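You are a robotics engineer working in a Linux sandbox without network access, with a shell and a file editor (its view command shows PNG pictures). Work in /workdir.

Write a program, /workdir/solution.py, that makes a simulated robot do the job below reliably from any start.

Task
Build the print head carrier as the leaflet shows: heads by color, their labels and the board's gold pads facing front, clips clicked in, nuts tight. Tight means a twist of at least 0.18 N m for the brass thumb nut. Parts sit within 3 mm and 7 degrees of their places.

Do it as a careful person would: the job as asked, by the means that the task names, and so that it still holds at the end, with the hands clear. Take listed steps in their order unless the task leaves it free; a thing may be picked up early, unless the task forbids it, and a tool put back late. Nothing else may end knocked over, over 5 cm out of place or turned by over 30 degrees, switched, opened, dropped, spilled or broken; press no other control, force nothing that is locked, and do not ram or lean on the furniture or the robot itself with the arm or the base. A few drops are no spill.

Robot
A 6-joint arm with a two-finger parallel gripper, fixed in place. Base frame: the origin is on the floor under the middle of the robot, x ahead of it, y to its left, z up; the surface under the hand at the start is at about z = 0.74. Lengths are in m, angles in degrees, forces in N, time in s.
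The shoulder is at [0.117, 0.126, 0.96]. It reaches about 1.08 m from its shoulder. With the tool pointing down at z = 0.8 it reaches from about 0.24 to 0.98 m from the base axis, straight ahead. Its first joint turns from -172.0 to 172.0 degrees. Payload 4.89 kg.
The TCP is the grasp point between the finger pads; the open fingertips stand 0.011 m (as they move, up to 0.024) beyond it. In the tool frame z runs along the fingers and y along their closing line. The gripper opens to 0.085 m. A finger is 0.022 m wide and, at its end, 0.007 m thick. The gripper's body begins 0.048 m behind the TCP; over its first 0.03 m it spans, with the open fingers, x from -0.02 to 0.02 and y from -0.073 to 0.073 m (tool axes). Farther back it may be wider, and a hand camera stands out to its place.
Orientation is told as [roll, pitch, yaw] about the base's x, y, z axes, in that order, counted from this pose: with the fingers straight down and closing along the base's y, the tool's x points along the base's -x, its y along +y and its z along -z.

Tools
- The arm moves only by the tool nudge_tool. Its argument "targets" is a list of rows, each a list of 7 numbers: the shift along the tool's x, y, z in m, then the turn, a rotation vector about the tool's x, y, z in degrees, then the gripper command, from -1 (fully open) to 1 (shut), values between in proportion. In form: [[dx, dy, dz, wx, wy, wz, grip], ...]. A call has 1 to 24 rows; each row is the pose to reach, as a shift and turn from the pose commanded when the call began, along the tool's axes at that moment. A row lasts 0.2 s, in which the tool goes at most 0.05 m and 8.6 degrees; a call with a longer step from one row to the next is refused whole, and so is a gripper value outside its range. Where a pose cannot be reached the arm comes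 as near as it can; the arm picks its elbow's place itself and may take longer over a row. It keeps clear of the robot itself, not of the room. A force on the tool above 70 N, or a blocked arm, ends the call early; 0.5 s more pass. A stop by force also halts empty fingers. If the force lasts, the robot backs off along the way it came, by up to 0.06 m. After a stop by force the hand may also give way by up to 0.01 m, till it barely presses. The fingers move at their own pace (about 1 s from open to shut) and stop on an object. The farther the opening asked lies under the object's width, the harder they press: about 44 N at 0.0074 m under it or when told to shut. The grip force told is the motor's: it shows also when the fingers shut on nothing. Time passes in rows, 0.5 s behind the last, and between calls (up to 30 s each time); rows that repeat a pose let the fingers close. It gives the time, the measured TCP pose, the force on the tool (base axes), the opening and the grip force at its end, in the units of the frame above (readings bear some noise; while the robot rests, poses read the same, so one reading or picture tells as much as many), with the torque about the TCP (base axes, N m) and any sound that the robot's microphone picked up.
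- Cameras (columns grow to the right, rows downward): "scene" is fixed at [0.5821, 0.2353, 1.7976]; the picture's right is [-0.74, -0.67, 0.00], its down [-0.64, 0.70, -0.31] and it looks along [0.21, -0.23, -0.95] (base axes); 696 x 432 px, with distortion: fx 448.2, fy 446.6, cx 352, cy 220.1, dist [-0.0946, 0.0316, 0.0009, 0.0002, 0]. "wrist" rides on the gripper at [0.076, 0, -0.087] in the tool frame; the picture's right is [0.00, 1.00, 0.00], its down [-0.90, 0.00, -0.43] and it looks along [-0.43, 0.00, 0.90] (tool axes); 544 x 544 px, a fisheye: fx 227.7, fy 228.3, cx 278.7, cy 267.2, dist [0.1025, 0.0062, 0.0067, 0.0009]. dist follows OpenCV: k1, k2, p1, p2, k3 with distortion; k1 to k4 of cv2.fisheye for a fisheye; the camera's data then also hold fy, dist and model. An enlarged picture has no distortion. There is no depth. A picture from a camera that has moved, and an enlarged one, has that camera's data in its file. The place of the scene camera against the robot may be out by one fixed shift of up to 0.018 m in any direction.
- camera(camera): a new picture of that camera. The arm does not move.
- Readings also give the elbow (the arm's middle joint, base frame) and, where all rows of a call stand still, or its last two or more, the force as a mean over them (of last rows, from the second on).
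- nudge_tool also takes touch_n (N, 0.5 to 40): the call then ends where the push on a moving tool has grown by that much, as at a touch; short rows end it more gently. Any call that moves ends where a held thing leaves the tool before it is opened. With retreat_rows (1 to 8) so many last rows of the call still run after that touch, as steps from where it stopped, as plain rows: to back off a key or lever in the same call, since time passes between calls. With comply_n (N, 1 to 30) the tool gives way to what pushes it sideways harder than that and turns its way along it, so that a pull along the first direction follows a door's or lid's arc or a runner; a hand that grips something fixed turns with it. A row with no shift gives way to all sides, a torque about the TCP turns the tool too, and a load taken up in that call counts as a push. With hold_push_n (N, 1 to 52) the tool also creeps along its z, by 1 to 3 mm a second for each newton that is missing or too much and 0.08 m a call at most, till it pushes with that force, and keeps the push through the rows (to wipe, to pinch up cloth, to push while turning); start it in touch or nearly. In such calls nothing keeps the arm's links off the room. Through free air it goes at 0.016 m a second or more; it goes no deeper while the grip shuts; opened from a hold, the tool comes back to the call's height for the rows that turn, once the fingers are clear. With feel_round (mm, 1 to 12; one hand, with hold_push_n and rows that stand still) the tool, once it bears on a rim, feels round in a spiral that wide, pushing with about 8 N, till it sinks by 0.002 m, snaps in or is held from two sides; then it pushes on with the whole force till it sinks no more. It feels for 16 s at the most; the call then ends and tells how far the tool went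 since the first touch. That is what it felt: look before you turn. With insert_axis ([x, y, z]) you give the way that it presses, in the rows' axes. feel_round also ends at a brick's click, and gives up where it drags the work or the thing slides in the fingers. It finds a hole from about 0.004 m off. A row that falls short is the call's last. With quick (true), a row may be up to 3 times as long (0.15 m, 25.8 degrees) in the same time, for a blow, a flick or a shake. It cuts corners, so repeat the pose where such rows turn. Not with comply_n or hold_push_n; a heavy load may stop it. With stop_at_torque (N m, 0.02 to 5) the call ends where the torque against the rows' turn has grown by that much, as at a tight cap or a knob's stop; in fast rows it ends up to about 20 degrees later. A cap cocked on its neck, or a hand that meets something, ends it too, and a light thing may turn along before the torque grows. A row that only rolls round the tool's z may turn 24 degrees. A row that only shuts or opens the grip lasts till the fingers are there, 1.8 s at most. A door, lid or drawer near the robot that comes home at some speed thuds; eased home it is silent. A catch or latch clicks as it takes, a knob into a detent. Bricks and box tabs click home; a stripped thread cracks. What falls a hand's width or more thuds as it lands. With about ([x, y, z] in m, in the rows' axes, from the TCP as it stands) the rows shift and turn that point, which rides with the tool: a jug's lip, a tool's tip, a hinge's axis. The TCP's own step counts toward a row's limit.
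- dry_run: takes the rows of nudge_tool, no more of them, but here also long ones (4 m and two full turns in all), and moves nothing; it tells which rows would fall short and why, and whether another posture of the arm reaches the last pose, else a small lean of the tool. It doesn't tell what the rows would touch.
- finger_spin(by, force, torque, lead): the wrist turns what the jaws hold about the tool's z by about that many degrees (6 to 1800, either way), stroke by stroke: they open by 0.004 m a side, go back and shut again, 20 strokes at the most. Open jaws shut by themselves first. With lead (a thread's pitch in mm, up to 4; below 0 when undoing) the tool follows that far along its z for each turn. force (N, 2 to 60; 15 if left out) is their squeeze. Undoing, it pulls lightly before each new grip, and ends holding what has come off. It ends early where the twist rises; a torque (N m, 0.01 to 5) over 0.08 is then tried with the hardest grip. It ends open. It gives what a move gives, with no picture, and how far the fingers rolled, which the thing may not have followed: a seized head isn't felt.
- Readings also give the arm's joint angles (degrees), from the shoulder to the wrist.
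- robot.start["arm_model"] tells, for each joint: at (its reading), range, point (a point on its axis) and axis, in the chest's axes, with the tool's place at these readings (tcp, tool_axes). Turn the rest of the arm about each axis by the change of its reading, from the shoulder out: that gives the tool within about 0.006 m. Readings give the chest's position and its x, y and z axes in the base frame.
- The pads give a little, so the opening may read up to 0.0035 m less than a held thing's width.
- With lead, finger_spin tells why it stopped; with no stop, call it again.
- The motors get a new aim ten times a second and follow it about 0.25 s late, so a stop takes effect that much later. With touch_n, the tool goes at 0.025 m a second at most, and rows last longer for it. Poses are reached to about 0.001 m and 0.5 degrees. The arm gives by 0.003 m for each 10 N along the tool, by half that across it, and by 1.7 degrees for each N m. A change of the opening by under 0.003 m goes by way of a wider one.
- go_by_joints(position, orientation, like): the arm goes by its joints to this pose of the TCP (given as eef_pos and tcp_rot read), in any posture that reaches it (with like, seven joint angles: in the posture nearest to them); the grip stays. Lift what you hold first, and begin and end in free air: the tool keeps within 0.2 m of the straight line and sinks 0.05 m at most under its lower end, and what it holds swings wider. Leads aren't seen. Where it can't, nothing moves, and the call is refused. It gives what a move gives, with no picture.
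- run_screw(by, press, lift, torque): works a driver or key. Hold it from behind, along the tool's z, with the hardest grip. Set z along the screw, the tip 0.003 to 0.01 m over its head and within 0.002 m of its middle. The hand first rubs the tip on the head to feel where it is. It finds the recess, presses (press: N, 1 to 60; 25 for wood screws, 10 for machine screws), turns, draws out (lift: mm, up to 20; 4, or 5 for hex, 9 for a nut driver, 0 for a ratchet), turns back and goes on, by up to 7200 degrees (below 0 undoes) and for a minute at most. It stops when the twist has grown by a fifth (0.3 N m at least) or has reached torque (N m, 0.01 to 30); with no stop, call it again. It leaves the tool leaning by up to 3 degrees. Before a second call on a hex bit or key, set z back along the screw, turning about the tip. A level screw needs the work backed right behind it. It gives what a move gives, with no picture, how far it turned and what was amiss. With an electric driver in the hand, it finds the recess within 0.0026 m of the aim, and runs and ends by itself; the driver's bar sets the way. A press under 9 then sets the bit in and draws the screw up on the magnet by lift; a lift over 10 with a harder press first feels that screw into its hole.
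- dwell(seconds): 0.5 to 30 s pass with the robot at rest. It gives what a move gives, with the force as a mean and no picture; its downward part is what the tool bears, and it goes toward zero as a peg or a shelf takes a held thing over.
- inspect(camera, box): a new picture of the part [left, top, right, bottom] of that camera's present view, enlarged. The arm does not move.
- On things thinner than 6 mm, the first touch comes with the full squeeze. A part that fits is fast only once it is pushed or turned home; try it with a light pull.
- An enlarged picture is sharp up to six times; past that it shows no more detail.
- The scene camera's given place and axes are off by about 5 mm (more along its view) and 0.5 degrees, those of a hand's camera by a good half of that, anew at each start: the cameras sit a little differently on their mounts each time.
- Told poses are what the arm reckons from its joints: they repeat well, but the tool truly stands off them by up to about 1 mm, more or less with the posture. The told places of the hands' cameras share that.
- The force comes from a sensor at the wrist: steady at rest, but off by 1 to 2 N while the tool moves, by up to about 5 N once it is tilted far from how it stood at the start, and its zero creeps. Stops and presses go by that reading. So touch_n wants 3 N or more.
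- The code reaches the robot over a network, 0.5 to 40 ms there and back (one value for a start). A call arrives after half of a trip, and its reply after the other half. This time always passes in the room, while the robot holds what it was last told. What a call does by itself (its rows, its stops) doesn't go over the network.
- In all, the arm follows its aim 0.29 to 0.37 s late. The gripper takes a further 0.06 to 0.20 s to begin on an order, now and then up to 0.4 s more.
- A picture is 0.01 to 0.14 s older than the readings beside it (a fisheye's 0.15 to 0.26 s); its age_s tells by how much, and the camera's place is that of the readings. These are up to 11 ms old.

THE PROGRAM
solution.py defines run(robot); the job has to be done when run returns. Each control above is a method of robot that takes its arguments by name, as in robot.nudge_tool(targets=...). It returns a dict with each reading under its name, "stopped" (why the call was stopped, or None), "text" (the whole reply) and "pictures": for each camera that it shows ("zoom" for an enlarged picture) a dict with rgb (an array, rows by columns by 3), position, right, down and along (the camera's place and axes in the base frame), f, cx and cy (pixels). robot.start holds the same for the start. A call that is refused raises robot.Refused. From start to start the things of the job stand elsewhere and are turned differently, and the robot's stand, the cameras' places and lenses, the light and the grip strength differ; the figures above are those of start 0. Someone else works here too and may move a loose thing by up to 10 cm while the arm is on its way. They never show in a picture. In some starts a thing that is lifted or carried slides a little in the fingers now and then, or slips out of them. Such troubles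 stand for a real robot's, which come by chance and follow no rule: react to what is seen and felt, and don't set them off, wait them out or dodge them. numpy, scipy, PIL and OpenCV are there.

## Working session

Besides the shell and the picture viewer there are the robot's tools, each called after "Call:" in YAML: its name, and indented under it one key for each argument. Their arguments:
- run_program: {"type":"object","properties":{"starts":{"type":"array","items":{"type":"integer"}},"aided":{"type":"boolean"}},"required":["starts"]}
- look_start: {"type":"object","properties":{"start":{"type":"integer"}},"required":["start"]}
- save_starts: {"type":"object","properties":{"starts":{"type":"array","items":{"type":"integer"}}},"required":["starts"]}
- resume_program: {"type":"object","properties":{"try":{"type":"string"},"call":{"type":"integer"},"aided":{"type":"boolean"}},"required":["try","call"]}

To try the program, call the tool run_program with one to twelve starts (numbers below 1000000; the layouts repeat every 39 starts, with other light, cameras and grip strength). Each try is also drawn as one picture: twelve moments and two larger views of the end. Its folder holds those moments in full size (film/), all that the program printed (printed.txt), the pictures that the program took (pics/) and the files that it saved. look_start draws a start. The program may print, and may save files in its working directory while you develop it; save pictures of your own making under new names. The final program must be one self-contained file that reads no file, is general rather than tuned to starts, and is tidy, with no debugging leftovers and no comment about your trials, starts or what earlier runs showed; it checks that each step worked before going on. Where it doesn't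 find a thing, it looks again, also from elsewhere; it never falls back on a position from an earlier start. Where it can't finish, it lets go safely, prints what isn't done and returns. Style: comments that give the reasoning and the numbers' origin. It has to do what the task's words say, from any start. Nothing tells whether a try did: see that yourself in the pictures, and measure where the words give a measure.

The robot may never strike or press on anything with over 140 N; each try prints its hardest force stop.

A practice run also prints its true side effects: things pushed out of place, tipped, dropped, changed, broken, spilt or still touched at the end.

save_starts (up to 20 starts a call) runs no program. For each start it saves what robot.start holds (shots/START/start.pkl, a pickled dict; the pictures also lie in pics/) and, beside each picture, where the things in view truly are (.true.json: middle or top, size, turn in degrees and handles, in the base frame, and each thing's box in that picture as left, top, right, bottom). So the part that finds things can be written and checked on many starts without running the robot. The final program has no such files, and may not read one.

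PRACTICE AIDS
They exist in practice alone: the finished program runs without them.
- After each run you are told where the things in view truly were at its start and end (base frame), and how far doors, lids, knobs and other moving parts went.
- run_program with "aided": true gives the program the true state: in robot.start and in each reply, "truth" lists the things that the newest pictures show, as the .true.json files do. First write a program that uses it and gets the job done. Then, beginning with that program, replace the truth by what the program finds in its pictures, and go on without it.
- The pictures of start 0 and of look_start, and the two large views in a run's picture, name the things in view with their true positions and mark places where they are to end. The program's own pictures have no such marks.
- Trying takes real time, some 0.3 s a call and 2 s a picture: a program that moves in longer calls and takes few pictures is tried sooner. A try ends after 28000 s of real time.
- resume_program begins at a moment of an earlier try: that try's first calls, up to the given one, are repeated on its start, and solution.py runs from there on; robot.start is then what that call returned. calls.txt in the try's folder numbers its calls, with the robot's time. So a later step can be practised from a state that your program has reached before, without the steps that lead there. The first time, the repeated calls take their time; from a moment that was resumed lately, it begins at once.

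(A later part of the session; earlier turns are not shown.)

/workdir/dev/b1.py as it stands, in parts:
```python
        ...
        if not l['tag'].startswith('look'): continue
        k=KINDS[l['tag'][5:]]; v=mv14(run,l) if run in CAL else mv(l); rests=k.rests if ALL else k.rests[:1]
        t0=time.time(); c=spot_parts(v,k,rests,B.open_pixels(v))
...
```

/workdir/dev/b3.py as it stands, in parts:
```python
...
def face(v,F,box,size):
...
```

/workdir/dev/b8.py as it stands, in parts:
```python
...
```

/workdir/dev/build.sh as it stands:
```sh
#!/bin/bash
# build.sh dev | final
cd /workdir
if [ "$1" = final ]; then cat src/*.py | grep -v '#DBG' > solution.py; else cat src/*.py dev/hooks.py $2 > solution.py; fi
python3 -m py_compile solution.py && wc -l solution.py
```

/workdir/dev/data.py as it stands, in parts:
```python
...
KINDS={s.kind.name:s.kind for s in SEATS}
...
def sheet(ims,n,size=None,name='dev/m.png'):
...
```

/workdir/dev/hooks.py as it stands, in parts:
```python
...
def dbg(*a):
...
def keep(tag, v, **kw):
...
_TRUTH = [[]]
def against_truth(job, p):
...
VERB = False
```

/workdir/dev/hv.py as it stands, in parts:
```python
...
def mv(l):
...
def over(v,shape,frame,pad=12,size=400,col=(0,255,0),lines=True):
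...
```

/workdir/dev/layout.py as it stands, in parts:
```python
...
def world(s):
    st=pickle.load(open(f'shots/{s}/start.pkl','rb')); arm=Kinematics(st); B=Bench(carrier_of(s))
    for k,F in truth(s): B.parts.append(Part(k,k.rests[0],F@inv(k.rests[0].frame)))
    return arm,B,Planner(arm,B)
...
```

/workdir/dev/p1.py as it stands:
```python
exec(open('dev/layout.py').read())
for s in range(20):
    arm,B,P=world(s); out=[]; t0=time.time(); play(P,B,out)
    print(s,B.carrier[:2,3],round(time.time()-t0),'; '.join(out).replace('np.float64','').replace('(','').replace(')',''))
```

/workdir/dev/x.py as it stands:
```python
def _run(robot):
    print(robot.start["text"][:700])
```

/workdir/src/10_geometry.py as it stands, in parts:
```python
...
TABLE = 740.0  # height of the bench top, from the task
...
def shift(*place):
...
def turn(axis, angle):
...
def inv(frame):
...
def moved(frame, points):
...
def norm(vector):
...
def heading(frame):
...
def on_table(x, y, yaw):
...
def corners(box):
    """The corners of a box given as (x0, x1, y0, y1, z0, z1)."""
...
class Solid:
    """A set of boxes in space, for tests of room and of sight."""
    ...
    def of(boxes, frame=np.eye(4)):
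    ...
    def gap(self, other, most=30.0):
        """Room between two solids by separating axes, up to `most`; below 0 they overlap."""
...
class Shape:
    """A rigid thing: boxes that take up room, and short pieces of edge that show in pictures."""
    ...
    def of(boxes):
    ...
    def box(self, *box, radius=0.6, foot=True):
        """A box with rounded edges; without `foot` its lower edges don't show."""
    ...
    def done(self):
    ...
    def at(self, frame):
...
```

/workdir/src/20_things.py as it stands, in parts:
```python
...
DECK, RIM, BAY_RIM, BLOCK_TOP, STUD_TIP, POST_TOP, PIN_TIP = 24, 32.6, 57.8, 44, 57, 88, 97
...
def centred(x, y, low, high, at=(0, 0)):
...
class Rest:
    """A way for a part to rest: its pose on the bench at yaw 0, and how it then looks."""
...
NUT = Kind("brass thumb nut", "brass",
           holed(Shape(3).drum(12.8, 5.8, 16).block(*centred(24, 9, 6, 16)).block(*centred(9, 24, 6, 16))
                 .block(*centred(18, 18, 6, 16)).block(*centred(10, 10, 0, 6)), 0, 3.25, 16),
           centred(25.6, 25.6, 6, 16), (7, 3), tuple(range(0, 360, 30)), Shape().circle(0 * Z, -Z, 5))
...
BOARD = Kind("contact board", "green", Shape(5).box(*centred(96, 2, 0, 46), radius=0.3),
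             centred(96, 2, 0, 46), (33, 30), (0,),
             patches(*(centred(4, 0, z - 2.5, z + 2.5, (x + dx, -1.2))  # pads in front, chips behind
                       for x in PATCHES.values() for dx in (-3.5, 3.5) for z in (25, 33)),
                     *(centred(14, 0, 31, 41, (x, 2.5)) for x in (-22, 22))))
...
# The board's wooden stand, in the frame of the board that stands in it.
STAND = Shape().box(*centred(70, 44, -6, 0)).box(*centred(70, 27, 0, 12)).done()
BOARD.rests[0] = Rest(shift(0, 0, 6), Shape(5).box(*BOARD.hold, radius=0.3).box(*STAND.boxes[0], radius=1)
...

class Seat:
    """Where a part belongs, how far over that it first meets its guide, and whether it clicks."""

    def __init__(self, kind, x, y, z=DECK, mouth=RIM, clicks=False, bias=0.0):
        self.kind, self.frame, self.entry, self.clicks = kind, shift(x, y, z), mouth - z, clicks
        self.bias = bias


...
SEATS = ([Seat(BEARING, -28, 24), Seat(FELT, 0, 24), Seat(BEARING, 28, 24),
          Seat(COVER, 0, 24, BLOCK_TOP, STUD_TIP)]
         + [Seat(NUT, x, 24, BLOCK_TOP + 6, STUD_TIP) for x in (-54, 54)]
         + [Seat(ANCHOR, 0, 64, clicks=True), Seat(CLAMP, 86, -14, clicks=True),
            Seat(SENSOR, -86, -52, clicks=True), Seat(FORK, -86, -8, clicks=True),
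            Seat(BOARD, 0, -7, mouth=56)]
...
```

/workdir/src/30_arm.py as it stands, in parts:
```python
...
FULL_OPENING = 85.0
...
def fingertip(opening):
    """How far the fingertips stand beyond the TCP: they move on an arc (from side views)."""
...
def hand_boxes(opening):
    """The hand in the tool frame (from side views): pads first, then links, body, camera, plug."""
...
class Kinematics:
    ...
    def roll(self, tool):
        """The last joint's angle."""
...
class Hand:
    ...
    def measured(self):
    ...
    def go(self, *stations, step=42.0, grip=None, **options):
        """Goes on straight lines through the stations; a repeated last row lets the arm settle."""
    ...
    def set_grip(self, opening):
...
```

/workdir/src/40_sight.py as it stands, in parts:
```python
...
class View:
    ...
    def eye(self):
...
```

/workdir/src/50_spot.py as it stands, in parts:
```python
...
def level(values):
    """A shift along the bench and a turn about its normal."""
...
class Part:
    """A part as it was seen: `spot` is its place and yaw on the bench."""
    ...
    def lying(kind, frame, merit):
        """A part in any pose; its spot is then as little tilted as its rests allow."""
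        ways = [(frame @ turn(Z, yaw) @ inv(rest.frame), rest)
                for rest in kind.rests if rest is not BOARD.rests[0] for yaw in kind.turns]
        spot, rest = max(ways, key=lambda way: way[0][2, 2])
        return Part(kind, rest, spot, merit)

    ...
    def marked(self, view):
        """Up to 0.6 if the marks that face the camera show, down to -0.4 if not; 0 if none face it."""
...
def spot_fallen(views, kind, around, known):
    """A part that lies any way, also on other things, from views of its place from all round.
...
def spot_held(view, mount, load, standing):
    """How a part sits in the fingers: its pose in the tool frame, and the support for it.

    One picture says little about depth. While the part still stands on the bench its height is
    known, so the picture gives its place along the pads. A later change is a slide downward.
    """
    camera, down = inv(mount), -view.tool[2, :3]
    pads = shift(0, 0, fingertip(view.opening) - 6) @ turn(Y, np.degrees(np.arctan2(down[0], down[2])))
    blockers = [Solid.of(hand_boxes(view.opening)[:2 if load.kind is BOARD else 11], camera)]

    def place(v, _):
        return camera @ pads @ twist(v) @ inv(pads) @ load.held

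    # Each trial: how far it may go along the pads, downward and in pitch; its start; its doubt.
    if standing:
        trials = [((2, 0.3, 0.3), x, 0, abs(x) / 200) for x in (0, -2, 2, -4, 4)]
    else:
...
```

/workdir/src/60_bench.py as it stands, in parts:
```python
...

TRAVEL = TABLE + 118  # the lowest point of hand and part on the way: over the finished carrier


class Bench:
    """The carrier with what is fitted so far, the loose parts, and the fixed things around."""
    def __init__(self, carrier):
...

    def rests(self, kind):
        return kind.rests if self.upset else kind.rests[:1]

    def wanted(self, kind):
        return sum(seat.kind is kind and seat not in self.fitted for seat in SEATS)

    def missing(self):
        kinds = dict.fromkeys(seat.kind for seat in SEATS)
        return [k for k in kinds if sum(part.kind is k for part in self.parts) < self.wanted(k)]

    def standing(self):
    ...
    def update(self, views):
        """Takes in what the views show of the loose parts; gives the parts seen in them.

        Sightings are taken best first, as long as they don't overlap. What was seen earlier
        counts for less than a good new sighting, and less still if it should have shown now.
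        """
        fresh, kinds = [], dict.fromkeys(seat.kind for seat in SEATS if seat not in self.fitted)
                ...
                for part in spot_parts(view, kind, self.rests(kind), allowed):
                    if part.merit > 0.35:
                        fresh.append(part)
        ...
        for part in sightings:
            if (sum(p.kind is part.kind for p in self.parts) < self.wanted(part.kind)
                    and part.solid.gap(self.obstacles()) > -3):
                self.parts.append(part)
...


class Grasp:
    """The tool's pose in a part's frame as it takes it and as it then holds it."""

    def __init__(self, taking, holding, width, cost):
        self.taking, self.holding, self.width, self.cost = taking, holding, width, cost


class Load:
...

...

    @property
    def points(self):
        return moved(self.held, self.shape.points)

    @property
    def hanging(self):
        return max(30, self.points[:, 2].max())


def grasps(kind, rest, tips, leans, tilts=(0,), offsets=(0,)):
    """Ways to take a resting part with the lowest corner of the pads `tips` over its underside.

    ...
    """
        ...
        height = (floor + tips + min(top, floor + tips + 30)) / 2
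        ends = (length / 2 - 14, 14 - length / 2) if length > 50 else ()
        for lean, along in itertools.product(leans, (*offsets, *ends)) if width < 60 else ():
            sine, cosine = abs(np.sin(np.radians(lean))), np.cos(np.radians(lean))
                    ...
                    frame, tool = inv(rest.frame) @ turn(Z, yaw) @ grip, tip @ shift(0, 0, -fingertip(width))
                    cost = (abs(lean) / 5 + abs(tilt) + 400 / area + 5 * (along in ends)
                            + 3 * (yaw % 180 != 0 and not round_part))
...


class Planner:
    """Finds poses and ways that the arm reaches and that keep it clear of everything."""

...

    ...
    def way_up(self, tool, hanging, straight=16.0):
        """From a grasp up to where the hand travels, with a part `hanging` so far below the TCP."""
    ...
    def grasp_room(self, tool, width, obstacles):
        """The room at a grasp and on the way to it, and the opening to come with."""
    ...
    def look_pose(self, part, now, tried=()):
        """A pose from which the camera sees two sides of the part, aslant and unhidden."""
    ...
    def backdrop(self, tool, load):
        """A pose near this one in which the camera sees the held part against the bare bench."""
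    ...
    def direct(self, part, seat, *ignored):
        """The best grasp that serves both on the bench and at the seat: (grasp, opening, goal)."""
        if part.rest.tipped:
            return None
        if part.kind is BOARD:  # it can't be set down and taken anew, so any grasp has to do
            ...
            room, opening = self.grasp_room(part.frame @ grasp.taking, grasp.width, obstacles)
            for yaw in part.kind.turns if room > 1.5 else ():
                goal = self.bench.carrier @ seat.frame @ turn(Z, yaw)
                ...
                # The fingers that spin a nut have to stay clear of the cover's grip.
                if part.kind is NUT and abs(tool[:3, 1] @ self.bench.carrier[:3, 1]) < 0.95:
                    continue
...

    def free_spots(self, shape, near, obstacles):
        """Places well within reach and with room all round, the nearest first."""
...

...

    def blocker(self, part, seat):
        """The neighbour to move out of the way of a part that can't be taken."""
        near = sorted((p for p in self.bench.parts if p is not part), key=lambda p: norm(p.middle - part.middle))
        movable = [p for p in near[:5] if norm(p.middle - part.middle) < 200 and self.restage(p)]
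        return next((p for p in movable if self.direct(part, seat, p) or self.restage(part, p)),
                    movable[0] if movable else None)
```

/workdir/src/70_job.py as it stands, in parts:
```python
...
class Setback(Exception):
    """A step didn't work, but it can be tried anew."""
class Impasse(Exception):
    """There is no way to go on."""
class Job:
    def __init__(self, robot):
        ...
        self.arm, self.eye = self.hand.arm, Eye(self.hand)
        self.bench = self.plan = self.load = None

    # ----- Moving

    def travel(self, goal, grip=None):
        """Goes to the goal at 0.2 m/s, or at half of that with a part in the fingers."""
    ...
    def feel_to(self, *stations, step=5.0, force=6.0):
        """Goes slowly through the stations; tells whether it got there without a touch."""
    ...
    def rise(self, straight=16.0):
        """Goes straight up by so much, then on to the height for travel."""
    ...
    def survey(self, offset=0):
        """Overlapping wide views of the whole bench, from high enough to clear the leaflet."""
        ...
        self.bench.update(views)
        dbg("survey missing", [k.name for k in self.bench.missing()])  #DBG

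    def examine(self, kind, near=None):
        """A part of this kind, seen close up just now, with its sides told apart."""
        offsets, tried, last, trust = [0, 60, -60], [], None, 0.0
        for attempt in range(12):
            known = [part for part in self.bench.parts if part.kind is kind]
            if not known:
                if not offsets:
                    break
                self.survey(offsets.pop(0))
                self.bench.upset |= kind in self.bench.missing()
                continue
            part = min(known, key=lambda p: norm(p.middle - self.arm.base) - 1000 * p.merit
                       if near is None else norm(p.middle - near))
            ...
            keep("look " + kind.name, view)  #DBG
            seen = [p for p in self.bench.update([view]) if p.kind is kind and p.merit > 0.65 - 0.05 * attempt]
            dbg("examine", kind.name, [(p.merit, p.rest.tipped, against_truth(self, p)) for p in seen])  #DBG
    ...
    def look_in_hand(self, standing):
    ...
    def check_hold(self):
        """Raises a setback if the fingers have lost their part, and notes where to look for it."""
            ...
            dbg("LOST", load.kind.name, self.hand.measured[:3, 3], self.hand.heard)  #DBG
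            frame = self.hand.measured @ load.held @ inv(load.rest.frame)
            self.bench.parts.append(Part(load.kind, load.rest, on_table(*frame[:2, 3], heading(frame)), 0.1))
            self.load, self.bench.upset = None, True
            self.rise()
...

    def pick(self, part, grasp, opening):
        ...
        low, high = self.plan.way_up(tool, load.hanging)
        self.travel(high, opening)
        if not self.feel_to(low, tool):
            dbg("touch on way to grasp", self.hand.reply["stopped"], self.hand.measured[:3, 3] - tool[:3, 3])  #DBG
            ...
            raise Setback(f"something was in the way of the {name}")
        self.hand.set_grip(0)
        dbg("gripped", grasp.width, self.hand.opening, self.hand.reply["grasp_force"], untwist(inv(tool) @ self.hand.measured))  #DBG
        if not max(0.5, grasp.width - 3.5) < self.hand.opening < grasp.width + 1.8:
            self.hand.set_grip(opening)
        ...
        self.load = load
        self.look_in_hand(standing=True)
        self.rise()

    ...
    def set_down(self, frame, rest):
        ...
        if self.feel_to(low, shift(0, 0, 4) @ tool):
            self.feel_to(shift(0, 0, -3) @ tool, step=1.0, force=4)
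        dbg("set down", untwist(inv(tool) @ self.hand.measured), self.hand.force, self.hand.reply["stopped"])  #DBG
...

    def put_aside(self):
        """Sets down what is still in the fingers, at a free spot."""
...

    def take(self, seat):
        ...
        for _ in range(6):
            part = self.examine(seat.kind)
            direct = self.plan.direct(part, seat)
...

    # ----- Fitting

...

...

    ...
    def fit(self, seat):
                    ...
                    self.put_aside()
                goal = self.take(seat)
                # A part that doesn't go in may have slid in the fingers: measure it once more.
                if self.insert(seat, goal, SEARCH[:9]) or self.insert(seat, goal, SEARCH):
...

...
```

```bash
cd /workdir; python3 - <<'EOF'
def sub(s,a,b,n=1):
    assert s.count(a)>=1,a
    return s.replace(a,b)
p='src/50_spot.py'; s=open(p).read()
s=sub(s,'''    @property
    def solid(self):''','''    @property
    def raised(self):
        """Whether it lies on or against something, rather than on the bare bench."""
        return self.spot[2, 3] > TABLE + 2.5 or self.spot[2, 2] < np.cos(np.radians(4))

    @property
    def solid(self):''')
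s=sub(s,'''[:2 if load.kind is BOARD else 11]''','''[:2 if load.thin else 11]''')
open(p,'w').write(s)

p='src/60_bench.py'; s=open(p).read()
s=sub(s,'''    def missing(self):
        kinds = dict.fromkeys(seat.kind for seat in SEATS)
        return [k for k in kinds if sum(part.kind is k for part in self.parts) < self.wanted(k)]
''','''    def lacks(self, kind, merit=0.0):
        """Whether a part of this kind is yet to be seen, or to be seen that well."""
        return sum(part.kind is kind and part.merit > merit for part in self.parts) < self.wanted(kind)

    def doubtful(self, kind):
        return [part for part in self.parts if part.kind is kind and part.merit <= SURE]
''')
s=sub(s,'''finished carrier
''','''finished carrier
SURE = 0.65  # a true sighting mostly has more merit than this, a false one hardly ever
''')
s=sub(s,'''                    if part.merit > 0.35:''','''                    if part.merit > (0.15 if self.upset else 0.35):  # one that leans fits badly''')
s=sub(s,'''            if (sum(p.kind is part.kind for p in self.parts) < self.wanted(part.kind)
                    and part.solid.gap(self.obstacles()) > -3):''','''            if self.lacks(part.kind) and part.solid.gap(self.obstacles()) > -3:''')
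s=sub(s,'''    def __init__(self, taking, holding, width, cost):
        self.taking, self.holding, self.width, self.cost = taking, holding, width, cost
''','''    def __init__(self, taking, holding, width, cost, span=None):
        self.taking, self.holding, self.width, self.cost = taking, holding, width, cost
        self.span = span or width  # the opening that just clears the part as it lies
''')
s=sub(s,'''    @property
    def hanging(self):''','''    @property
    def thin(self):
        """Whether it is the board, held by its faces."""
        return self.width < 5

    @property
    def hanging(self):''')
s=sub(s,'''class Planner:''','''# A board that has fallen flat is taken by its long edges and laid on the bays, with its top edge
# 17 mm out over their front wall; its middle is then still 6 mm behind the wall's face.
ON_BAYS = shift(0, -30.3, BAY_RIM + 2) @ turn(X, 90)
ON_EDGE = Rest(np.eye(4), BOARD.shape, (BOARD.colour,))


def upending_grasps(part):
    """Ways to take a flat board by the faces of its overhanging top, from 25 degrees above level.

    As the pads close, they tip it up about its foot. It may be pushed away by some mm before the
    upper pad meets it, so the fingers go 5 mm deeper than they are then taken to hold it.
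    """
    span = 2 + 2 * BOARD.shape.size[2] * np.sin(np.radians(25))
    for grasp in grasps(BOARD, ON_EDGE, 35, (0, 10, -10, 20, -20), ends=False):
        taking = turn(X, -25 * np.sign(part.frame[2, 1])) @ shift(0, 0, -5) @ grasp.holding
        yield Grasp(taking, grasp.holding, grasp.width, grasp.cost, span)


class Planner:''')
s=sub(s,'''offsets=(0,)):
    """Ways to take a resting''','''offsets=(0,), ends=True):
    """Ways to take a resting''')
s=sub(s,'''        ends = (length / 2 - 14, 14 - length / 2) if length > 50 else ()
        for lean, along in itertools.product(leans, (*offsets, *ends)) if width < 60 else ():''','''        outer = (length / 2 - 14, 14 - length / 2) if ends and length > 50 else ()
        for lean, along in itertools.product(leans, (*offsets, *outer)) if width < 60 else ():''')
s=sub(s,'5 * (along in ends)','5 * (along in outer)')
a=s.index('        if part.rest.tipped:\n            return None'); b=s.index('            for yaw in part.kind.turns if room')
s=s[:a]+'''        kind, obstacles, best = part.kind, self.bench.obstacles(part, *ignored), None
        if part.rest.tipped:
            options = upending_grasps(part) if kind is BOARD else ()
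        elif kind is BOARD:  # it can't stand without its stand, so any grasp there has to do
            options = grasps(kind, part.rest, kind.tips[0], (0, 10, -10, 20, -20, 30, -30), range(-24, 25, 3))
        else:
            options = grasps(kind, part.rest, kind.tips[0], (0,) if kind is NUT else (0, 8, -8, 15, -15))
        for grasp in sorted(options, key=lambda g: g.cost):
            if best and grasp.cost > best[0]:
                break
            room, opening = self.grasp_room(part.frame @ grasp.taking, grasp.span, obstacles)
'''+s[b:]
s=sub(s,'for yaw in part.kind.turns if room','for yaw in kind.turns if room')
s=sub(s,'if part.kind is NUT and abs(tool','if kind is NUT and abs(tool')
a=s.index('    def free_spots'); b=s.index('    def blocker')
s=s[:a]+'''    def free_frames(self, rest, near, obstacles):
        """Poses to rest in, well within reach and with room all round, the nearest first."""
        radius, spots = max(rest.shape.size) / 2 + 30, []
        for x, y in itertools.product(range(-400, 301, 35), range(-320, 41, 35)):
            place = moved(self.bench.carrier, [x, y, 0])
            if 430 < norm((place - self.arm.base)[:2]) < 830:
                room = Solid.of([centred(2 * radius, 2 * radius, 0, 60)], shift(place)).gap(obstacles, 40)
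                if room > 0:
                    spots.append((norm(place - near) - 6 * room, *place[:2]))
        return [on_table(x, y, heading(self.bench.carrier) + yaw) @ rest.frame
                for _, x, y in sorted(spots)[:24:3] for yaw in (0, 90, -90, 180)]

    def place_for(self, frames, holding, width, obstacles):
        """The first of the poses at which the hand has room to set a part down."""
        return next((f for f in frames if self.grasp_room(f @ holding, width, obstacles)[0] > 1.2), None)

    def restage(self, part, *ignored):
        """How to move a part to a better place: (grasp, opening, its new pose, how it then rests).

        A toppled part is righted on the way by a quarter turn about the closing line: the tool
        takes it leaning one way and sets it down leaning the other.
        """
        kind, obstacles = part.kind, self.bench.obstacles(part, *ignored)
        if part.rest is BOARD.rests[0]:
            return None
        rests = [r for r in kind.rests if r.tipped == part.rest.tipped - 1 and kind is not BOARD and not part.raised]
        for rest in rests + [part.rest]:
            if rest is part.rest:
                ways = range(-50, 51, 10), (0,) if kind is BOARD else (0, 8, -8, 14, -14, 20, -20), (0,)
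            else:
                ways = (35, -35, 45, -45, 55, -55, 63, -63), (0,), range(-9, 10, 3)
            if kind is BOARD and not part.raised:
                frames = [self.bench.carrier @ ON_BAYS @ turn(Z, 0 if part.frame[2, 1] > 0 else 180)]
            else:
                frames = self.free_frames(rest, part.middle, obstacles)
            lowest = 0.5 if kind is BOARD else 3 if part.rest.tipped == 1 or part.raised else kind.tips[1]
            options = [grasp for extra in ((0, 4, 8, 13, 25, 40) if part.raised else (0, 5))
                       for grasp in grasps(kind, part.rest, lowest + extra, *ways)]
            takeable = []
            for grasp in sorted(options, key=lambda g: g.cost):
                hand = Solid.of(hand_boxes(grasp.width + 2), rest.frame @ grasp.holding)
                if (abs((rest.frame @ grasp.holding)[2, 1]) > 0.01 or hand.lowest() < lowest / 2
                        or hand.gap(kind.shape.at(rest.frame)) < 0):
                    continue
                tool = part.frame @ grasp.taking
                room, opening = self.grasp_room(tool, grasp.width, obstacles)
                if room > 1.2:
                    cost = grasp.cost + 2 * max(0, 5 - room) + abs(self.arm.roll(tool)) / 90 + 20 * tool[2, 2]
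                    takeable.append((cost, grasp, opening))
                if len(takeable) > 12:
                    break
            for _, grasp, opening in sorted(takeable, key=itemgetter(0)):
                frame = self.place_for(frames, grasp.holding, grasp.width, obstacles)
                if frame is not None:
                    return grasp, opening, frame, rest
        return None

'''+s[b:]
s=sub(s,'''        movable = [p for p in near[:5] if norm(p.middle - part.middle) < 200 and self.restage(p)]
        return next((p for p in movable if self.direct(part, seat, p) or self.restage(part, p)),
                    movable[0] if movable else None)''','''        movable = [p for p in near[:5] if self.restage(p)]
        return next((p for p in movable if self.direct(part, seat, p) or self.restage(part, p)),
                    movable[0] if movable else None)''')
open(p,'w').write(s)

p='src/70_job.py'; s=open(p).read()
s=sub(s,'''        self.bench = self.plan = self.load = None
''','''        self.bench = self.plan = self.load = None
        self.fallen = None  # the kind of a part that has slipped out, and where that was
''')
s=sub(s,'''        dbg("survey missing", [k.name for k in self.bench.missing()])  #DBG
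''','''        dbg("survey missing", [s.kind.name for s in SEATS if self.bench.lacks(s.kind)])  #DBG

    def look_round(self, kind, place, again=True):
        """Looks for a part from all round a place, and tells whether it was found.

        One that lies on the carrier or leans on something is then moved to the bare bench.
        """
        guess, tried, views = Part(kind, kind.rests[-1], shift(*place[:2], TABLE + 20)), [], []
        for _ in range(4):
            tried.append(self.plan.look_pose(guess, self.hand.aim, tried))
            self.travel(tried[-1], FULL_OPENING)
            views.append(self.eye.at(guess.middle + corners(centred(210, 210, 0, 0)), 0))
            keep("round", views[-1], kind=kind.name, truth=_TRUTH[0], carrier=self.bench.carrier, at=place, n=len(self.bench.fitted))  #DBG
            self.bench.update(views[-1:])
            if not self.bench.lacks(kind, SURE):
                return True
        doubtful = self.bench.doubtful(kind)
        part = spot_fallen(views, kind, place, self.bench.obstacles(*doubtful))
        dbg("look round", kind.name, part.merit, part.raised, part.rest.tipped, part.spot[2, 2], against_truth(self, part))  #DBG
        if again and 0.3 < part.merit < 0.75 and norm((part.middle - place)[:2]) > 45:
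            return self.look_round(kind, part.middle, False)  # it was at the edge of the views
        if part.merit < SURE - 0.05:
            return False
        self.bench.parts = [p for p in self.bench.parts if p not in doubtful] + [part]
        if part.raised:
            self.move(part, self.plan.restage(part))
        return True

    def search(self, kind):
        """Searches the whole bench for a part, and then the carrier and whatever has its colour."""
        for offset in (0, 60, -60):
            self.survey(offset)
            if not self.bench.lacks(kind, SURE):
                return
            self.bench.upset |= self.bench.lacks(kind)
            for place in [part.middle for part in self.bench.doubtful(kind)] + [self.bench.carrier[:3, 3]]:
                if self.look_round(kind, place):
                    return
''')
s=sub(s,'''        offsets, tried, last, trust = [0, 60, -60], [], None, 0.0
        for attempt in range(12):
            known = [part for part in self.bench.parts if part.kind is kind]
            if not known:
                if not offsets:
                    break
                self.survey(offsets.pop(0))
                self.bench.upset |= kind in self.bench.missing()
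                continue
''','''        tried, last, trust = [], None, 0.0
        for attempt in range(10):
            if not any(part.kind is kind for part in self.bench.parts):
                self.search(kind)
            known = [part for part in self.bench.parts if part.kind is kind]
            if not known:
                break
''')
s=sub(s,'p.merit > 0.65 - 0.05 * attempt]','p.merit > SURE - 0.05 * attempt]')
s=sub(s,'''            frame = self.hand.measured @ load.held @ inv(load.rest.frame)
            self.bench.parts.append(Part(load.kind, load.rest, on_table(*frame[:2, 3], heading(frame)), 0.1))
''','''            self.fallen = load.kind, self.hand.measured[:3, 3]
''')
s=sub(s,'''        self.hand.set_grip(0)
''','''        if part.kind is BOARD and not load.thin:  # its edges are only 2 mm high: feel for the bench
            self.feel_to(shift(0, 0, -6) @ tool, step=1.0, force=4)
            dbg("felt bench", self.hand.measured[:3, 3] - tool[:3, 3], self.hand.force, self.hand.reply["stopped"])  #DBG
            self.hand.go(shift(0, 0, fingertip(grasp.width) - fingertip(opening)) @ self.hand.measured, step=2)
        self.hand.set_grip(0)
''')
s=sub(s,'''< grasp.width + 1.8:''','''< grasp.width + (4 if part.raised else 1.8):''')
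s=sub(s,'''        self.look_in_hand(standing=True)
''','''        if not part.raised:
            self.look_in_hand(standing=True)
''')
s=sub(s,'''            self.feel_to(shift(0, 0, -3) @ tool, step=1.0, force=4)''','''            self.feel_to(shift(0, 0, -5) @ tool, step=1.0, force=4)''')
a=s.index('    def put_aside'); b=s.index('    # ----- Fitting')
s=s[:a]+'''    def move(self, part, plan):
        if not plan:
            raise Setback(f"no way was found to take the {part.kind.name}")
        grasp, opening, frame, rest = plan
        dbg("restage", grasp.cost, opening, frame[:3, 3], part.rest.tipped, rest.tipped, part.frame[2, :3] @ grasp.taking[:3, :3])  #DBG
        self.pick(part, grasp, opening)
        self.set_down(frame, rest)

    def put_aside(self):
        """Sets down what is still in the fingers, at a free spot."""
        self.rise()
        load, obstacles = self.load, self.bench.obstacles()
        rest = ON_EDGE if load.thin else load.rest
        frame = self.plan.place_for(self.plan.free_frames(rest, self.hand.aim[:3, 3], obstacles),
                                    inv(load.held), load.width, obstacles)
        if frame is None:
            raise Impasse(f"there is no room to set the {load.kind.name} down")
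        self.set_down(frame, rest)
        if load.thin:  # without its stand it falls flat
            self.fallen, self.bench.upset = (BOARD, self.bench.parts.pop().middle), True

    def take(self, seat):
        """Gets a part for this seat into the fingers; gives the pose that it has to go to."""
        on_bays = None
        for _ in range(6):
            part = on_bays or self.examine(seat.kind)
            direct = self.plan.direct(part, seat)
            if direct:
                grasp, opening, goal = direct
                dbg("direct", grasp.cost, opening)  #DBG
                self.pick(part, grasp, opening)
                return goal
            plan = not on_bays and self.plan.restage(part)
            neighbour = not plan and self.plan.blocker(part, seat)
            if neighbour:
                dbg("blocker", neighbour.kind.name)  #DBG
                part = self.examine(neighbour.kind, neighbour.middle)
                plan = self.plan.restage(part)
            self.move(part, plan)
            if part.kind is BOARD:
                on_bays = self.bench.parts[-1]
        raise Setback(f"no way was found to take the {seat.kind.name}")

'''+s[b:]
s=sub(s,'''                goal = self.take(seat)
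''','''                if self.fallen:
                    (kind, place), self.fallen = self.fallen, None
                    if not self.look_round(kind, place):
                        self.search(kind)
                goal = self.take(seat)
''')
open(p,'w').write(s)
EOF
grep -n "missing()\|free_spots" src/*.py dev/*.py | cut -c1-120; grep -n "" runs/021_start17/dbg.txt | grep -A3 -B8 LOST | cut -c1-140;  grep -c "" runs/021_start17/calls.txt
```

```text
dev/b8.py:17:    print(run,'NO LEAFLET' if lf is None else '','missing',[k.name for k in B.missing()],out,round(time.tim
53: 324  pic 30 look bearing cover
54: 325 examine bearing cover [[0.91 0 [-0.85 1.22 0. -0.57 0. ]]]
55: 326 oriented [[0 0.91 0.00]]
56: 326 direct 1.82 30.00
57: 335 gripped 16.00 16.00 34.00 [ 0.67 0.25 -0.1 0. -0.1 0.13]
58: 336  pic 31 A
59: 336 in hand A [0.07 0. 0.5 0.03 0.13 0.01] 1.00
60: 345 travel stopped stopped in row 18: the held thing left the tool; the commanded pose is now the measured one [551.13 350.6 890.28]
61: 346 LOST bearing cover [551.23 351.1 889.78] thud
62: 348 SETBACK the bearing cover slipped out of the fingers
63: 351  pic 32 look bearing cover
64: 357 examine bearing cover []
--
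187:1064  pic 70 look contact board
188:1068 examine contact board [[0.68 0 [ -0.33 0.43 0. 179.74 0. ]]]
189:1068 oriented [[0 0.68 -0.29] [0 0.68 0.52]]
190:1068 direct 3.61 16.00
191:1076 gripped 2.00 2.30 28.10 [ 0.12 0.4 0.25 0.11 0.4 -0.03]
192:1078  pic 71 A
193:1078 in hand A [-0.64 -0.06 -0.07 0.01 -0.06 0.1 ] 0.93
194:1086 travel stopped stopped in row 19: the held thing left the tool; the commanded pose is now the measured one [570.91 221.43 925.59]
195:1087 LOST contact board [570.31 222.23 924.99] snapthud
196:1088 SETBACK the contact board slipped out of the fingers
197:1091  pic 72 look contact board
198:1095 examine contact board []
313
```

```bash
cd /workdir; grep -n "def look_round\|def search\|def upending_grasps\|def free_frames\|def spot_fallen\|def move\b\|def move(" src/*.py; sed -i 's/\[k.name for k in B.missing()\]/[s.kind.name for s in SEATS if B.lacks(s.kind)]/' dev/b8.py; dev/build.sh dev; python3 dev/p1.py 2>&1 | cut -c1-200 | tail -22; awk '{print}' runs/021_start17/calls.txt | sed -n 255,300p | tr '\n' ';'
```

```text
src/50_spot.py:187:def spot_fallen(views, kind, around, known):
src/60_bench.py:136:def upending_grasps(part):
src/60_bench.py:294:    def free_frames(self, rest, near, obstacles):
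src/70_job.py:94:    def look_round(self, kind, place, again=True):
src/70_job.py:120:    def search(self, kind):
src/70_job.py:243:    def move(self, part, plan):
1927 solution.py
0 [859. -35.] 1 
1 [809. 115.] 2 nut>-20.0, 0.0; fork>-10.0, 0.0
2 [809.  65.] 1 
3 [809.  15.] 2 bearing>-10.0, 0.0; sensor>-10.0, -8.0
4 [809. 115.] 1 
5 [709.  15.] 1 
6 [859. 115.] 1 
7 [709. 165.] 1 
8 [809. 165.] 2 nut>-10.0, 0.0; contact board tilt 0.0, -18.0
9 [859.  65.] 1 felt>-40.0, 0.0
10 [809. 115.] 2 nut>-10.0, 0.0
11 [759. 115.] 1 
12 [809.  65.] 1 
13 [859. 115.] 1 
14 [809. 115.] 1 nut>-10.0, 0.0
15 [859.  65.] 1 anchor>-20.0, 0.0; contact board tilt 9.0, 21.0
16 [859. 115.] 1 nut>-10.0, 0.0; contact board tilt 0.0, 15.0; bar>0.0, 8.0
17 [759. 165.] 1 
18 [809. 115.] 1 
19 [709.  65.] 1 head>0.0, 0.0
255 855.2 s nudge_tool;256 856.5 s nudge_tool;257 856.5 s inspect;258 859.4 s nudge_tool;259 859.4 s inspect;260 862.8 s nudge_tool;261 867.6 s nudge_tool;262 869.4 s nudge_tool;263 870.8 s nudge_tool;264 870.8 s inspect;265 872.4 s nudge_tool;266 874.2 s nudge_tool;267 877.5 s nudge_tool;268 877.5 s inspect;269 880.2 s nudge_tool;270 884.4 s nudge_tool;271 884.4 s inspect;272 885.7 s nudge_tool;273 889.0 s nudge_tool;274 890.9 s nudge_tool;275 892.9 s nudge_tool;276 894.3 s nudge_tool;277 895.5 s nudge_tool;278 895.5 s inspect;279 897.7 s nudge_tool;280 897.7 s inspect;281 904.0 s nudge_tool;282 908.8 s nudge_tool;283 910.6 s nudge_tool;284 912.2 s nudge_tool;285 912.2 s inspect;286 913.7 s nudge_tool;287 915.5 s nudge_tool;288 920.1 s nudge_tool;289 921.3 s nudge_tool;290 922.7 s nudge_tool;291 923.7 s nudge_tool;292 926.1 s nudge_tool;293 926.1 s inspect;294 929.5 s inspect;295 935.2 s nudge_tool;296 935.2 s inspect;297 939.4 s inspect;298 947.5 s nudge_tool;299 948.9 s nudge_tool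;300 948.9 s inspect;
```

```bash
cd /workdir; cat > dev/drop2.py <<'EOF'
# experiment: let go of each part once (where: 'bench' = on the way, 'seat' = above its seat), to practise the recovery
_rng = np.random.default_rng(int(time.time()*1000) % 100000)
_insert, _dropped = Job.insert, set()
def _ins(self, seat, goal, offsets):
    where = DROP(seat)
    if seat not in _dropped and where:
        _dropped.add(seat); load = self.load
        high = self.plan.way_up(goal @ inv(load.held), load.hanging, seat.entry + 4)[1]
        if where == 'bench': high = self.plan.backdrop(high, load)
        self.travel(shift(*_rng.uniform(-15, 15, 2), 0) @ high)
        self.hand.set_grip(load.width + 10); self.hand.set_grip(0)
        self.check_hold()
    return _insert(self, seat, goal, offsets)
Job.insert = _ins
EOF
(cat dev/drop2.py; echo "DROP = lambda seat: 'bench'"; echo "SEATS[:] = [SEATS[10]]") > dev/x.py; dev/build.sh dev dev/x.py
```

```text
1943 solution.py
```

Call:
run_program:
  starts: [42,44]
  aided: true

```text
start 42: the program ran to its end; ended at 555 s after 292 calls; force stops 0; side effects: none; picture: runs/023_start42/film.png
truly, at the start (base frame, m): rod bearing middle [0.839, 0.35, 0.75], turned -31.0 degrees; rod bearing middle [0.919, 0.428, 0.75], turned -66.0 degrees; oil felt middle [0.702, 0.088, 0.75], turned -159.0 degrees; bearing cover middle [0.642, 0.231, 0.749], turned -93.0 degrees; contact board middle [0.839, 0.229, 0.769], turned -91.0 degrees; brass thumb nut middle [0.698, 0.365, 0.748], turned -88.0 degrees; brass thumb nut middle [0.773, 0.247, 0.748], turned 150.0 degrees; encoder fork middle [0.751, 0.163, 0.753], turned -121.0 degrees; line sensor middle [0.733, -0.128, 0.754], turned 156.0 degrees; cable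 clamp middle [0.808, -0.385, 0.752], turned 99.0 degrees; belt anchor middle [0.894, -0.266, 0.751], turned -160.0 degrees; black print head middle [0.644, -0.06, 0.772], turned -108.0 degrees; cyan print head middle [0.678, -0.117, 0.772], turned -80.0 degrees; magenta print head middle [0.74, -0.185, 0.772], turned -99.0 degrees; yellow print head middle [0.711, -0.286, 0.772], turned -82.0 degrees; latch bar middle [0.953, -0.016, 0.747], turned 105.0 degrees
truly, at the end (base frame, m): rod bearing middle [0.839, 0.35, 0.75], turned -31.0 degrees; rod bearing middle [0.919, 0.428, 0.75], turned -66.0 degrees; oil felt middle [0.702, 0.088, 0.75], turned -159.0 degrees; bearing cover middle [0.642, 0.231, 0.749], turned -93.0 degrees; contact board middle [0.664, -0.006, 0.763], turned -90.0 degrees; brass thumb nut middle [0.698, 0.365, 0.748], turned -88.0 degrees; brass thumb nut middle [0.773, 0.247, 0.748], turned 150.0 degrees; encoder fork middle [0.751, 0.163, 0.753], turned -121.0 degrees; line sensor middle [0.733, -0.128, 0.754], turned 156.0 degrees; cable clamp middle [0.808, -0.385, 0.752], turned 99.0 degrees; belt anchor middle [0.894, -0.266, 0.751], turned -160.0 degrees; black print head middle [0.644, -0.06, 0.772], turned -108.0 degrees; cyan print head middle [0.678, -0.117, 0.772], turned -80.0 degrees; magenta print head middle [0.74, -0.185, 0.772], turned -99.0 degrees; yellow print head middle [0.711, -0.286, 0.772], turned -82.0 degrees; latch bar middle [0.953, -0.016, 0.747], turned 105.0 degrees
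Trying again: the contact board slipped out of the fingers.
Trying again: no way was found to take the contact board.
Trying again: no way was found to take the contact board.
Trying again: no way was found to take the contact board.
Trying again: no way was found to take the contact board.
Trying again: no way was found to take the contact board.
Trying again: no way was found to take the contact board.
Trying again: no way was found to take the contact board.
Stopped: the contact board couldn't be fitted. Not done: contact board.

start 44: the program ran to its end; ended at 428 s after 256 calls; force stops 0; side effects: none; picture: runs/023_start44/film.png
truly, at the start (base frame, m): rod bearing middle [0.552, 0.303, 0.75], turned 7.0 degrees; rod bearing middle [0.469, 0.181, 0.75], turned 2.0 degrees; oil felt middle [0.476, 0.073, 0.75], turned 114.0 degrees; bearing cover middle [0.537, -0.027, 0.749], turned -94.0 degrees; contact board middle [0.821, 0.288, 0.769], turned -54.0 degrees; brass thumb nut middle [0.564, 0.401, 0.748], turned 20.0 degrees; brass thumb nut middle [0.793, 0.407, 0.748], turned -12.0 degrees; encoder fork middle [0.845, -0.103, 0.753], turned -154.0 degrees; line sensor middle [0.745, 0.175, 0.754], turned -47.0 degrees; cable clamp middle [0.784, -0.147, 0.752], turned -160.0 degrees; belt anchor middle [0.818, -0.368, 0.751], turned 14.0 degrees; black print head middle [0.671, -0.155, 0.772], turned -87.0 degrees; cyan print head middle [0.636, -0.205, 0.772], turned -49.0 degrees; magenta print head middle [0.517, -0.213, 0.772], turned -80.0 degrees; yellow print head middle [0.661, -0.279, 0.772], turned -100.0 degrees; latch bar middle [0.593, -0.372, 0.747], turned -130.0 degrees
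truly, at the end (base frame, m): rod bearing middle [0.552, 0.303, 0.75], turned 7.0 degrees; rod bearing middle [0.469, 0.181, 0.75], turned 2.0 degrees; oil felt middle [0.476, 0.073, 0.75], turned 114.0 degrees; bearing cover middle [0.537, -0.027, 0.749], turned -94.0 degrees; contact board middle [0.591, 0.004, 0.763], turned -90.0 degrees; brass thumb nut middle [0.564, 0.401, 0.748], turned 20.0 degrees; brass thumb nut middle [0.793, 0.407, 0.748], turned -12.0 degrees; encoder fork middle [0.845, -0.103, 0.753], turned -154.0 degrees; line sensor middle [0.745, 0.175, 0.754], turned -47.0 degrees; cable clamp middle [0.784, -0.147, 0.752], turned -160.0 degrees; belt anchor middle [0.818, -0.368, 0.751], turned 14.0 degrees; black print head middle [0.671, -0.155, 0.772], turned -87.0 degrees; cyan print head middle [0.636, -0.205, 0.772], turned -49.0 degrees; magenta print head middle [0.517, -0.213, 0.772], turned -80.0 degrees; yellow print head middle [0.661, -0.279, 0.772], turned -100.0 degrees; latch bar middle [0.593, -0.372, 0.747], turned -130.0 degrees
Trying again: the contact board slipped out of the fingers.
Trying again: no way was found to take the contact board.
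Trying again: no way was found to take the contact board.
Trying again: no way was found to take the contact board.
Trying again: no way was found to take the contact board.
Trying again: no way was found to take the contact board.
Trying again: no way was found to take the contact board.
Trying again: no way was found to take the contact board.
Stopped: the contact board couldn't be fitted. Not done: contact board.
```

```bash
cd /workdir; grep -v -E "bias|^ \[" runs/023_start42/dbg.txt | cut -c1-150 | sed -n 4,34p; cat > dev/d6.py <<'EOF'
exec(open('dev/hv.py').read())
ims=[]
for run in ('023_start42','023_start44'):
    L=[l for l in views(run) if l['tag']=='round']
    ims+=[l['rgb'][...,::-1] for l in L[:3]]
sheet(ims,3,400)
EOF
python3 dev/d6.py
```

```text
  73 ===== contact board 44.10
  80  pic 15 look contact board
  80 examine contact board [[0.81 0 [ -0.79 1.17 0. 179.85 0. ]]]
  81 oriented [[0 0.81 -0.02] [0 0.81 0.57]]
  81 direct 3.61 16.00
  93 gripped 2.00 2.50 34.70 [ 0.29 -0.53 -0.39 -0.07 0. -0.14]
  95  pic 16 A
  95 in hand A [-0.55 0.22 0.03 0.08 0.02 0.27] 1.00
 108 LOST contact board [666.74 -8.45 925.44] thud
 111 SETBACK the contact board slipped out of the fingers
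 115  pic 17 round
 122  pic 18 round
 130  pic 19 round
 136  pic 20 round
 141 fallen [664.74 -2.45 774. ] 0.68 [663.74 -5.71 763.48] -0.99
 144 fallen [680.74 -14.45 830. ] 0.74 [663.56 -5.86 762.82] 0.99
 144 look round contact board 0.74 True 1 0.15 [ -0.44 0.14 -0.18 179.94 8. ]
 144 SETBACK no way was found to take the contact board
 151  pic 21 look contact board
 153 examine contact board []
 163  pic 22 look contact board
 163 examine contact board []
 204 survey missing [contact board]
 211  pic 32 round
 217  pic 33 round
 223  pic 34 round
 229  pic 35 round
 234 fallen [662.64 -10.67 766. ] 0.41 [657.95 -18.88 752.91] 0.60
 238 fallen [686.64 13.33 826. ] 0.34 [675.79 3.02 798.25] 0.67
 241 fallen [658.64 45.33 750. ] 0.00 [656.32 -3.66 748.65] 0.59
 241 look round contact board 0.41 True 1 0.80 [ -6.05 -12.88 -10.09 179.25 8. ]
```

View /workdir/dev/m.png

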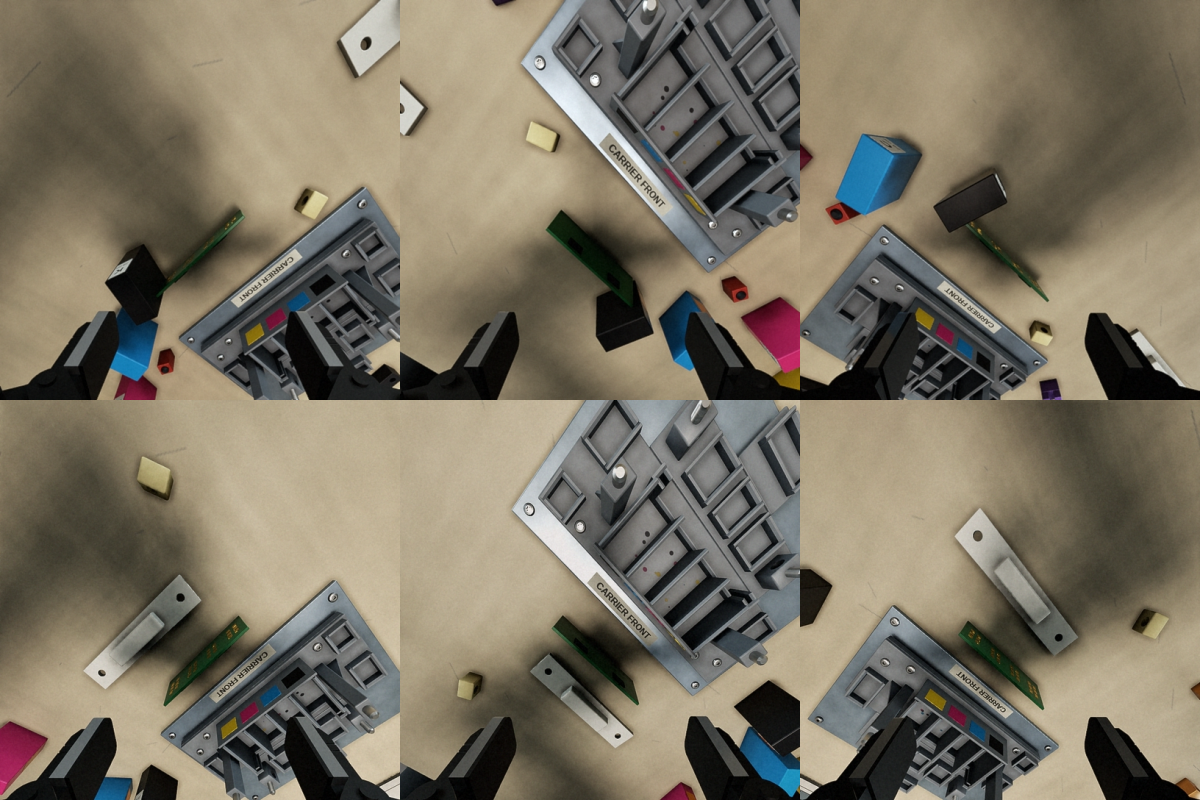

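```bash
cd /workdir; python3 - <<'EOF'
def sub(s,a,b,n=1):
    assert s.count(a)>=1,a
    return s.replace(a,b)
p='src/20_things.py'; s=open(p).read()
a=s.index('STAND = Shape()'); b=s.index('class Seat')
s=s[:a]+'''STAND = Shape.of([centred(70, 44, -6, 0)] + [centred(70, 12, 0, 12, (0, y)) for y in (-7.5, 7.5)])
IN_STAND = Rest(shift(0, 0, 6), Shape(5).box(*BOARD.hold, radius=0.3).box(*STAND.boxes[0], radius=1)
                .box(*centred(70, 27, 0, 12), radius=1, foot=False).done(), ("green", "wood"))


'''+s[b:]
open(p,'w').write(s)
p='src/50_spot.py'; s=open(p).read()
s=sub(s,'''        ways = [(frame @ turn(Z, yaw) @ inv(rest.frame), rest)
                for rest in kind.rests if rest is not BOARD.rests[0] for yaw in kind.turns]
''','''        ways = [(frame @ turn(Z, yaw) @ inv(rest.frame), rest) for rest in kind.rests for yaw in kind.turns]
''')
open(p,'w').write(s)
p='src/60_bench.py'; s=open(p).read()
s=sub(s,'''    def rests(self, kind):
''','''    def rests(self, kind):
        if kind is BOARD and not any(shape is STAND for shape, _ in self.fixtures):
            return [IN_STAND]
''')
s=sub(s,'''ON_EDGE = Rest(np.eye(4), BOARD.shape, (BOARD.colour,))
''','')
s=sub(s,'grasps(BOARD, ON_EDGE, 35','grasps(BOARD, BOARD.rests[0], 35')
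s=sub(s,'''        if part.rest is BOARD.rests[0]:
            return None''','''        if kind is BOARD and not part.rest.tipped:
            return None''')
s=sub(s,"# it can't stand without its stand, so any grasp there has to do","# it can't well be set down and taken anew, so any grasp has to do")
open(p,'w').write(s)
p='src/70_job.py'; s=open(p).read()
s=sub(s,'if part.rest is BOARD.rests[0]:','if part.rest is IN_STAND:')
s=sub(s,'rest = ON_EDGE if load.thin else load.rest','rest = BOARD.rests[0] if load.thin else load.rest')
s=sub(s,'without its stand it falls flat','without its stand it may fall flat')
s=sub(s,'''        self.bench.parts = [p for p in self.bench.parts if p not in doubtful] + [part]
        if part.raised:
            self.move(part, self.plan.restage(part))
''','''        if kind is BOARD and not part.rest.tipped:  # on its edge it can be taken as it is
            turned = Part(kind, part.rest, part.spot @ turn(Z, 180), part.merit)
            part = self.ready = max(part, turned, key=lambda p: sum(p.marked(view) for view in views))
        self.bench.parts = [p for p in self.bench.parts if p not in doubtful] + [part]
        if part.raised and not self.ready:
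            self.move(part, self.plan.restage(part))
''')
s=sub(s,'''        self.fallen = None  # the kind of a part that has slipped out, and where that was
''','''        self.fallen = None  # the kind of a part that has slipped out, and where that was
        self.ready = None  # the board, if its pose is known where one picture wouldn't tell it
''')
s=sub(s,'''        on_bays = None
''','')
s=sub(s,'part = on_bays or self.examine(seat.kind)','part = self.examine(seat.kind)')
s=sub(s,'plan = not on_bays and self.plan.restage(part)','plan = not self.ready and self.plan.restage(part)')
s=sub(s,'on_bays = self.bench.parts[-1]','self.ready = self.bench.parts[-1]')
s=sub(s,'''                self.search(kind)
            known =''','''                self.search(kind)
            if kind is BOARD and self.ready:
                return self.ready
            known =''')
s=sub(s,'''        self.travel(high, opening)
        if not self.feel_to(low, tool):''','''        if part is self.ready:
            self.ready = None
        self.travel(high, opening)
        if not self.feel_to(low, tool):''')
open(p,'w').write(s)
EOF
sed -i 's/k.rests\[0\],F@inv(k.rests\[0\].frame)/R0(k),F@inv(R0(k).frame)/' dev/layout.py; sed -i '1a R0=lambda k: IN_STAND if k is BOARD else k.rests[0]' dev/layout.py; sed -i 's/rests=k.rests if ALL else k.rests\[:1\]/rests=[IN_STAND] if k is BOARD else k.rests if ALL else k.rests[:1]/' dev/b1.py
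cat > dev/d7.py <<'EOF'
# spot_fallen on the 'round' views of runs
exec(open('dev/hv.py').read())
ims=[]; VERB=len(sys.argv)>2
def dbg(*a):
    if VERB: print('   ',*[np.round(x,2) for x in a[1:]])
for r in sorted(glob.glob('runs/'+sys.argv[1])):
    run=r[5:]; LL=views(run); groups=[]
    for i,l in enumerate(LL):
        if l['tag']=='round':
            if groups and groups[-1][-1][0]==i-1 and len(groups[-1])<4: groups[-1].append((i,l))
            else: groups.append([(i,l)])
    for G in [G for G in groups if len(G)==4][:6]:
        i,l=G[0]; kind=KINDS[l['kind']]; C=l['carrier']; B=Bench(C); B.fitted=SEATS[:l['n']]
        if VERB and str(i) not in sys.argv[2:]: continue
        tr=list({tuple(t['centre']):t for _,m in G for t in m['truth'] if t['name']==kind.name}.values())
        V=[mv(m) for _,m in G]; t0=time.time()
        p=spot_fallen(V,kind,l['at'],B.obstacles()); fr=p.frame
        if not tr: print(run,i,kind.name,'absent',round(p.merit,2)); continue
        t=min(tr,key=lambda t:norm(1000*np.array(t['centre'])-p.middle))
        print(run,i,kind.name,round(p.merit,2),p.middle-1000*np.array(t['centre']),'tilt',round(np.degrees(np.arccos(fr[2,2]))),t['tilt'],'off',round(norm((1000*np.array(t['centre'])-l['at'])[:2])),f'{time.time()-t0:.1f}s',np.round([p.marked(v) for v in V],2))
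        ims+=[over(v,kind.shape,fr,25,300) for v in (V if VERB else V[:1])]
sheet(ims,4 if VERB else 6)
EOF
python3 dev/d7.py '023_*'
```

```text
023_start42 17 contact board 0.74 [-0.44  0.14 -0.18] tilt 9 8 off 4 7.2s [ 0.15 -0.18  0.25 -0.16]
023_start42 32 contact board 0.41 [ -6.05 -12.88 -10.09] tilt 53 8 off 146 9.0s [-0.24 -0.33 -0.31 -0.23]
023_start42 36 contact board 0.82 [-0.63  0.43 -0.5 ] tilt 8 8 off 14 3.0s [ 0.25 -0.19  0.17 -0.24]
023_start42 51 contact board 0.36 [-5.55 13.16 -8.92] tilt 127 8 off 146 9.5s [-0.26 -0.06 -0.13 -0.21]
023_start42 55 contact board 0.76 [-0.73  0.36 -0.56] tilt 8 8 off 14 4.1s [-0.17  0.21  0.21 -0.23]
023_start42 70 contact board 0.45 [-3.1   4.11 -5.93] tilt 49 8 off 146 8.4s [-0.16 -0.25 -0.23 -0.24]
023_start44 17 contact board 0.9 [-0.86 -0.1  -0.24] tilt 0 0 off 3 3.1s [0.48 0.37 0.53 0.41]
023_start44 32 contact board 0.94 [-1.1   0.11 -0.42] tilt 0 0 off 3 3.2s [0.58 0.41 0.57 0.46]
023_start44 47 contact board 0.9 [-0.88  0.03 -0.36] tilt 0 0 off 4 4.3s [0.57 0.46 0.57 0.34]
023_start44 62 contact board 0.94 [-0.82  0.17  0.06] tilt 0 0 off 3 3.4s [0.59 0.4  0.56 0.44]
023_start44 77 contact board 0.87 [-0.95  0.26 -0.51] tilt 0 0 off 3 3.0s [ 0.05 -0.01  0.04 -0.04]
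023_start44 92 contact board 0.95 [-0.95 -0.02 -0.46] tilt 0 0 off 3 3.2s [ 0.04 -0.04  0.13 -0.05]
```

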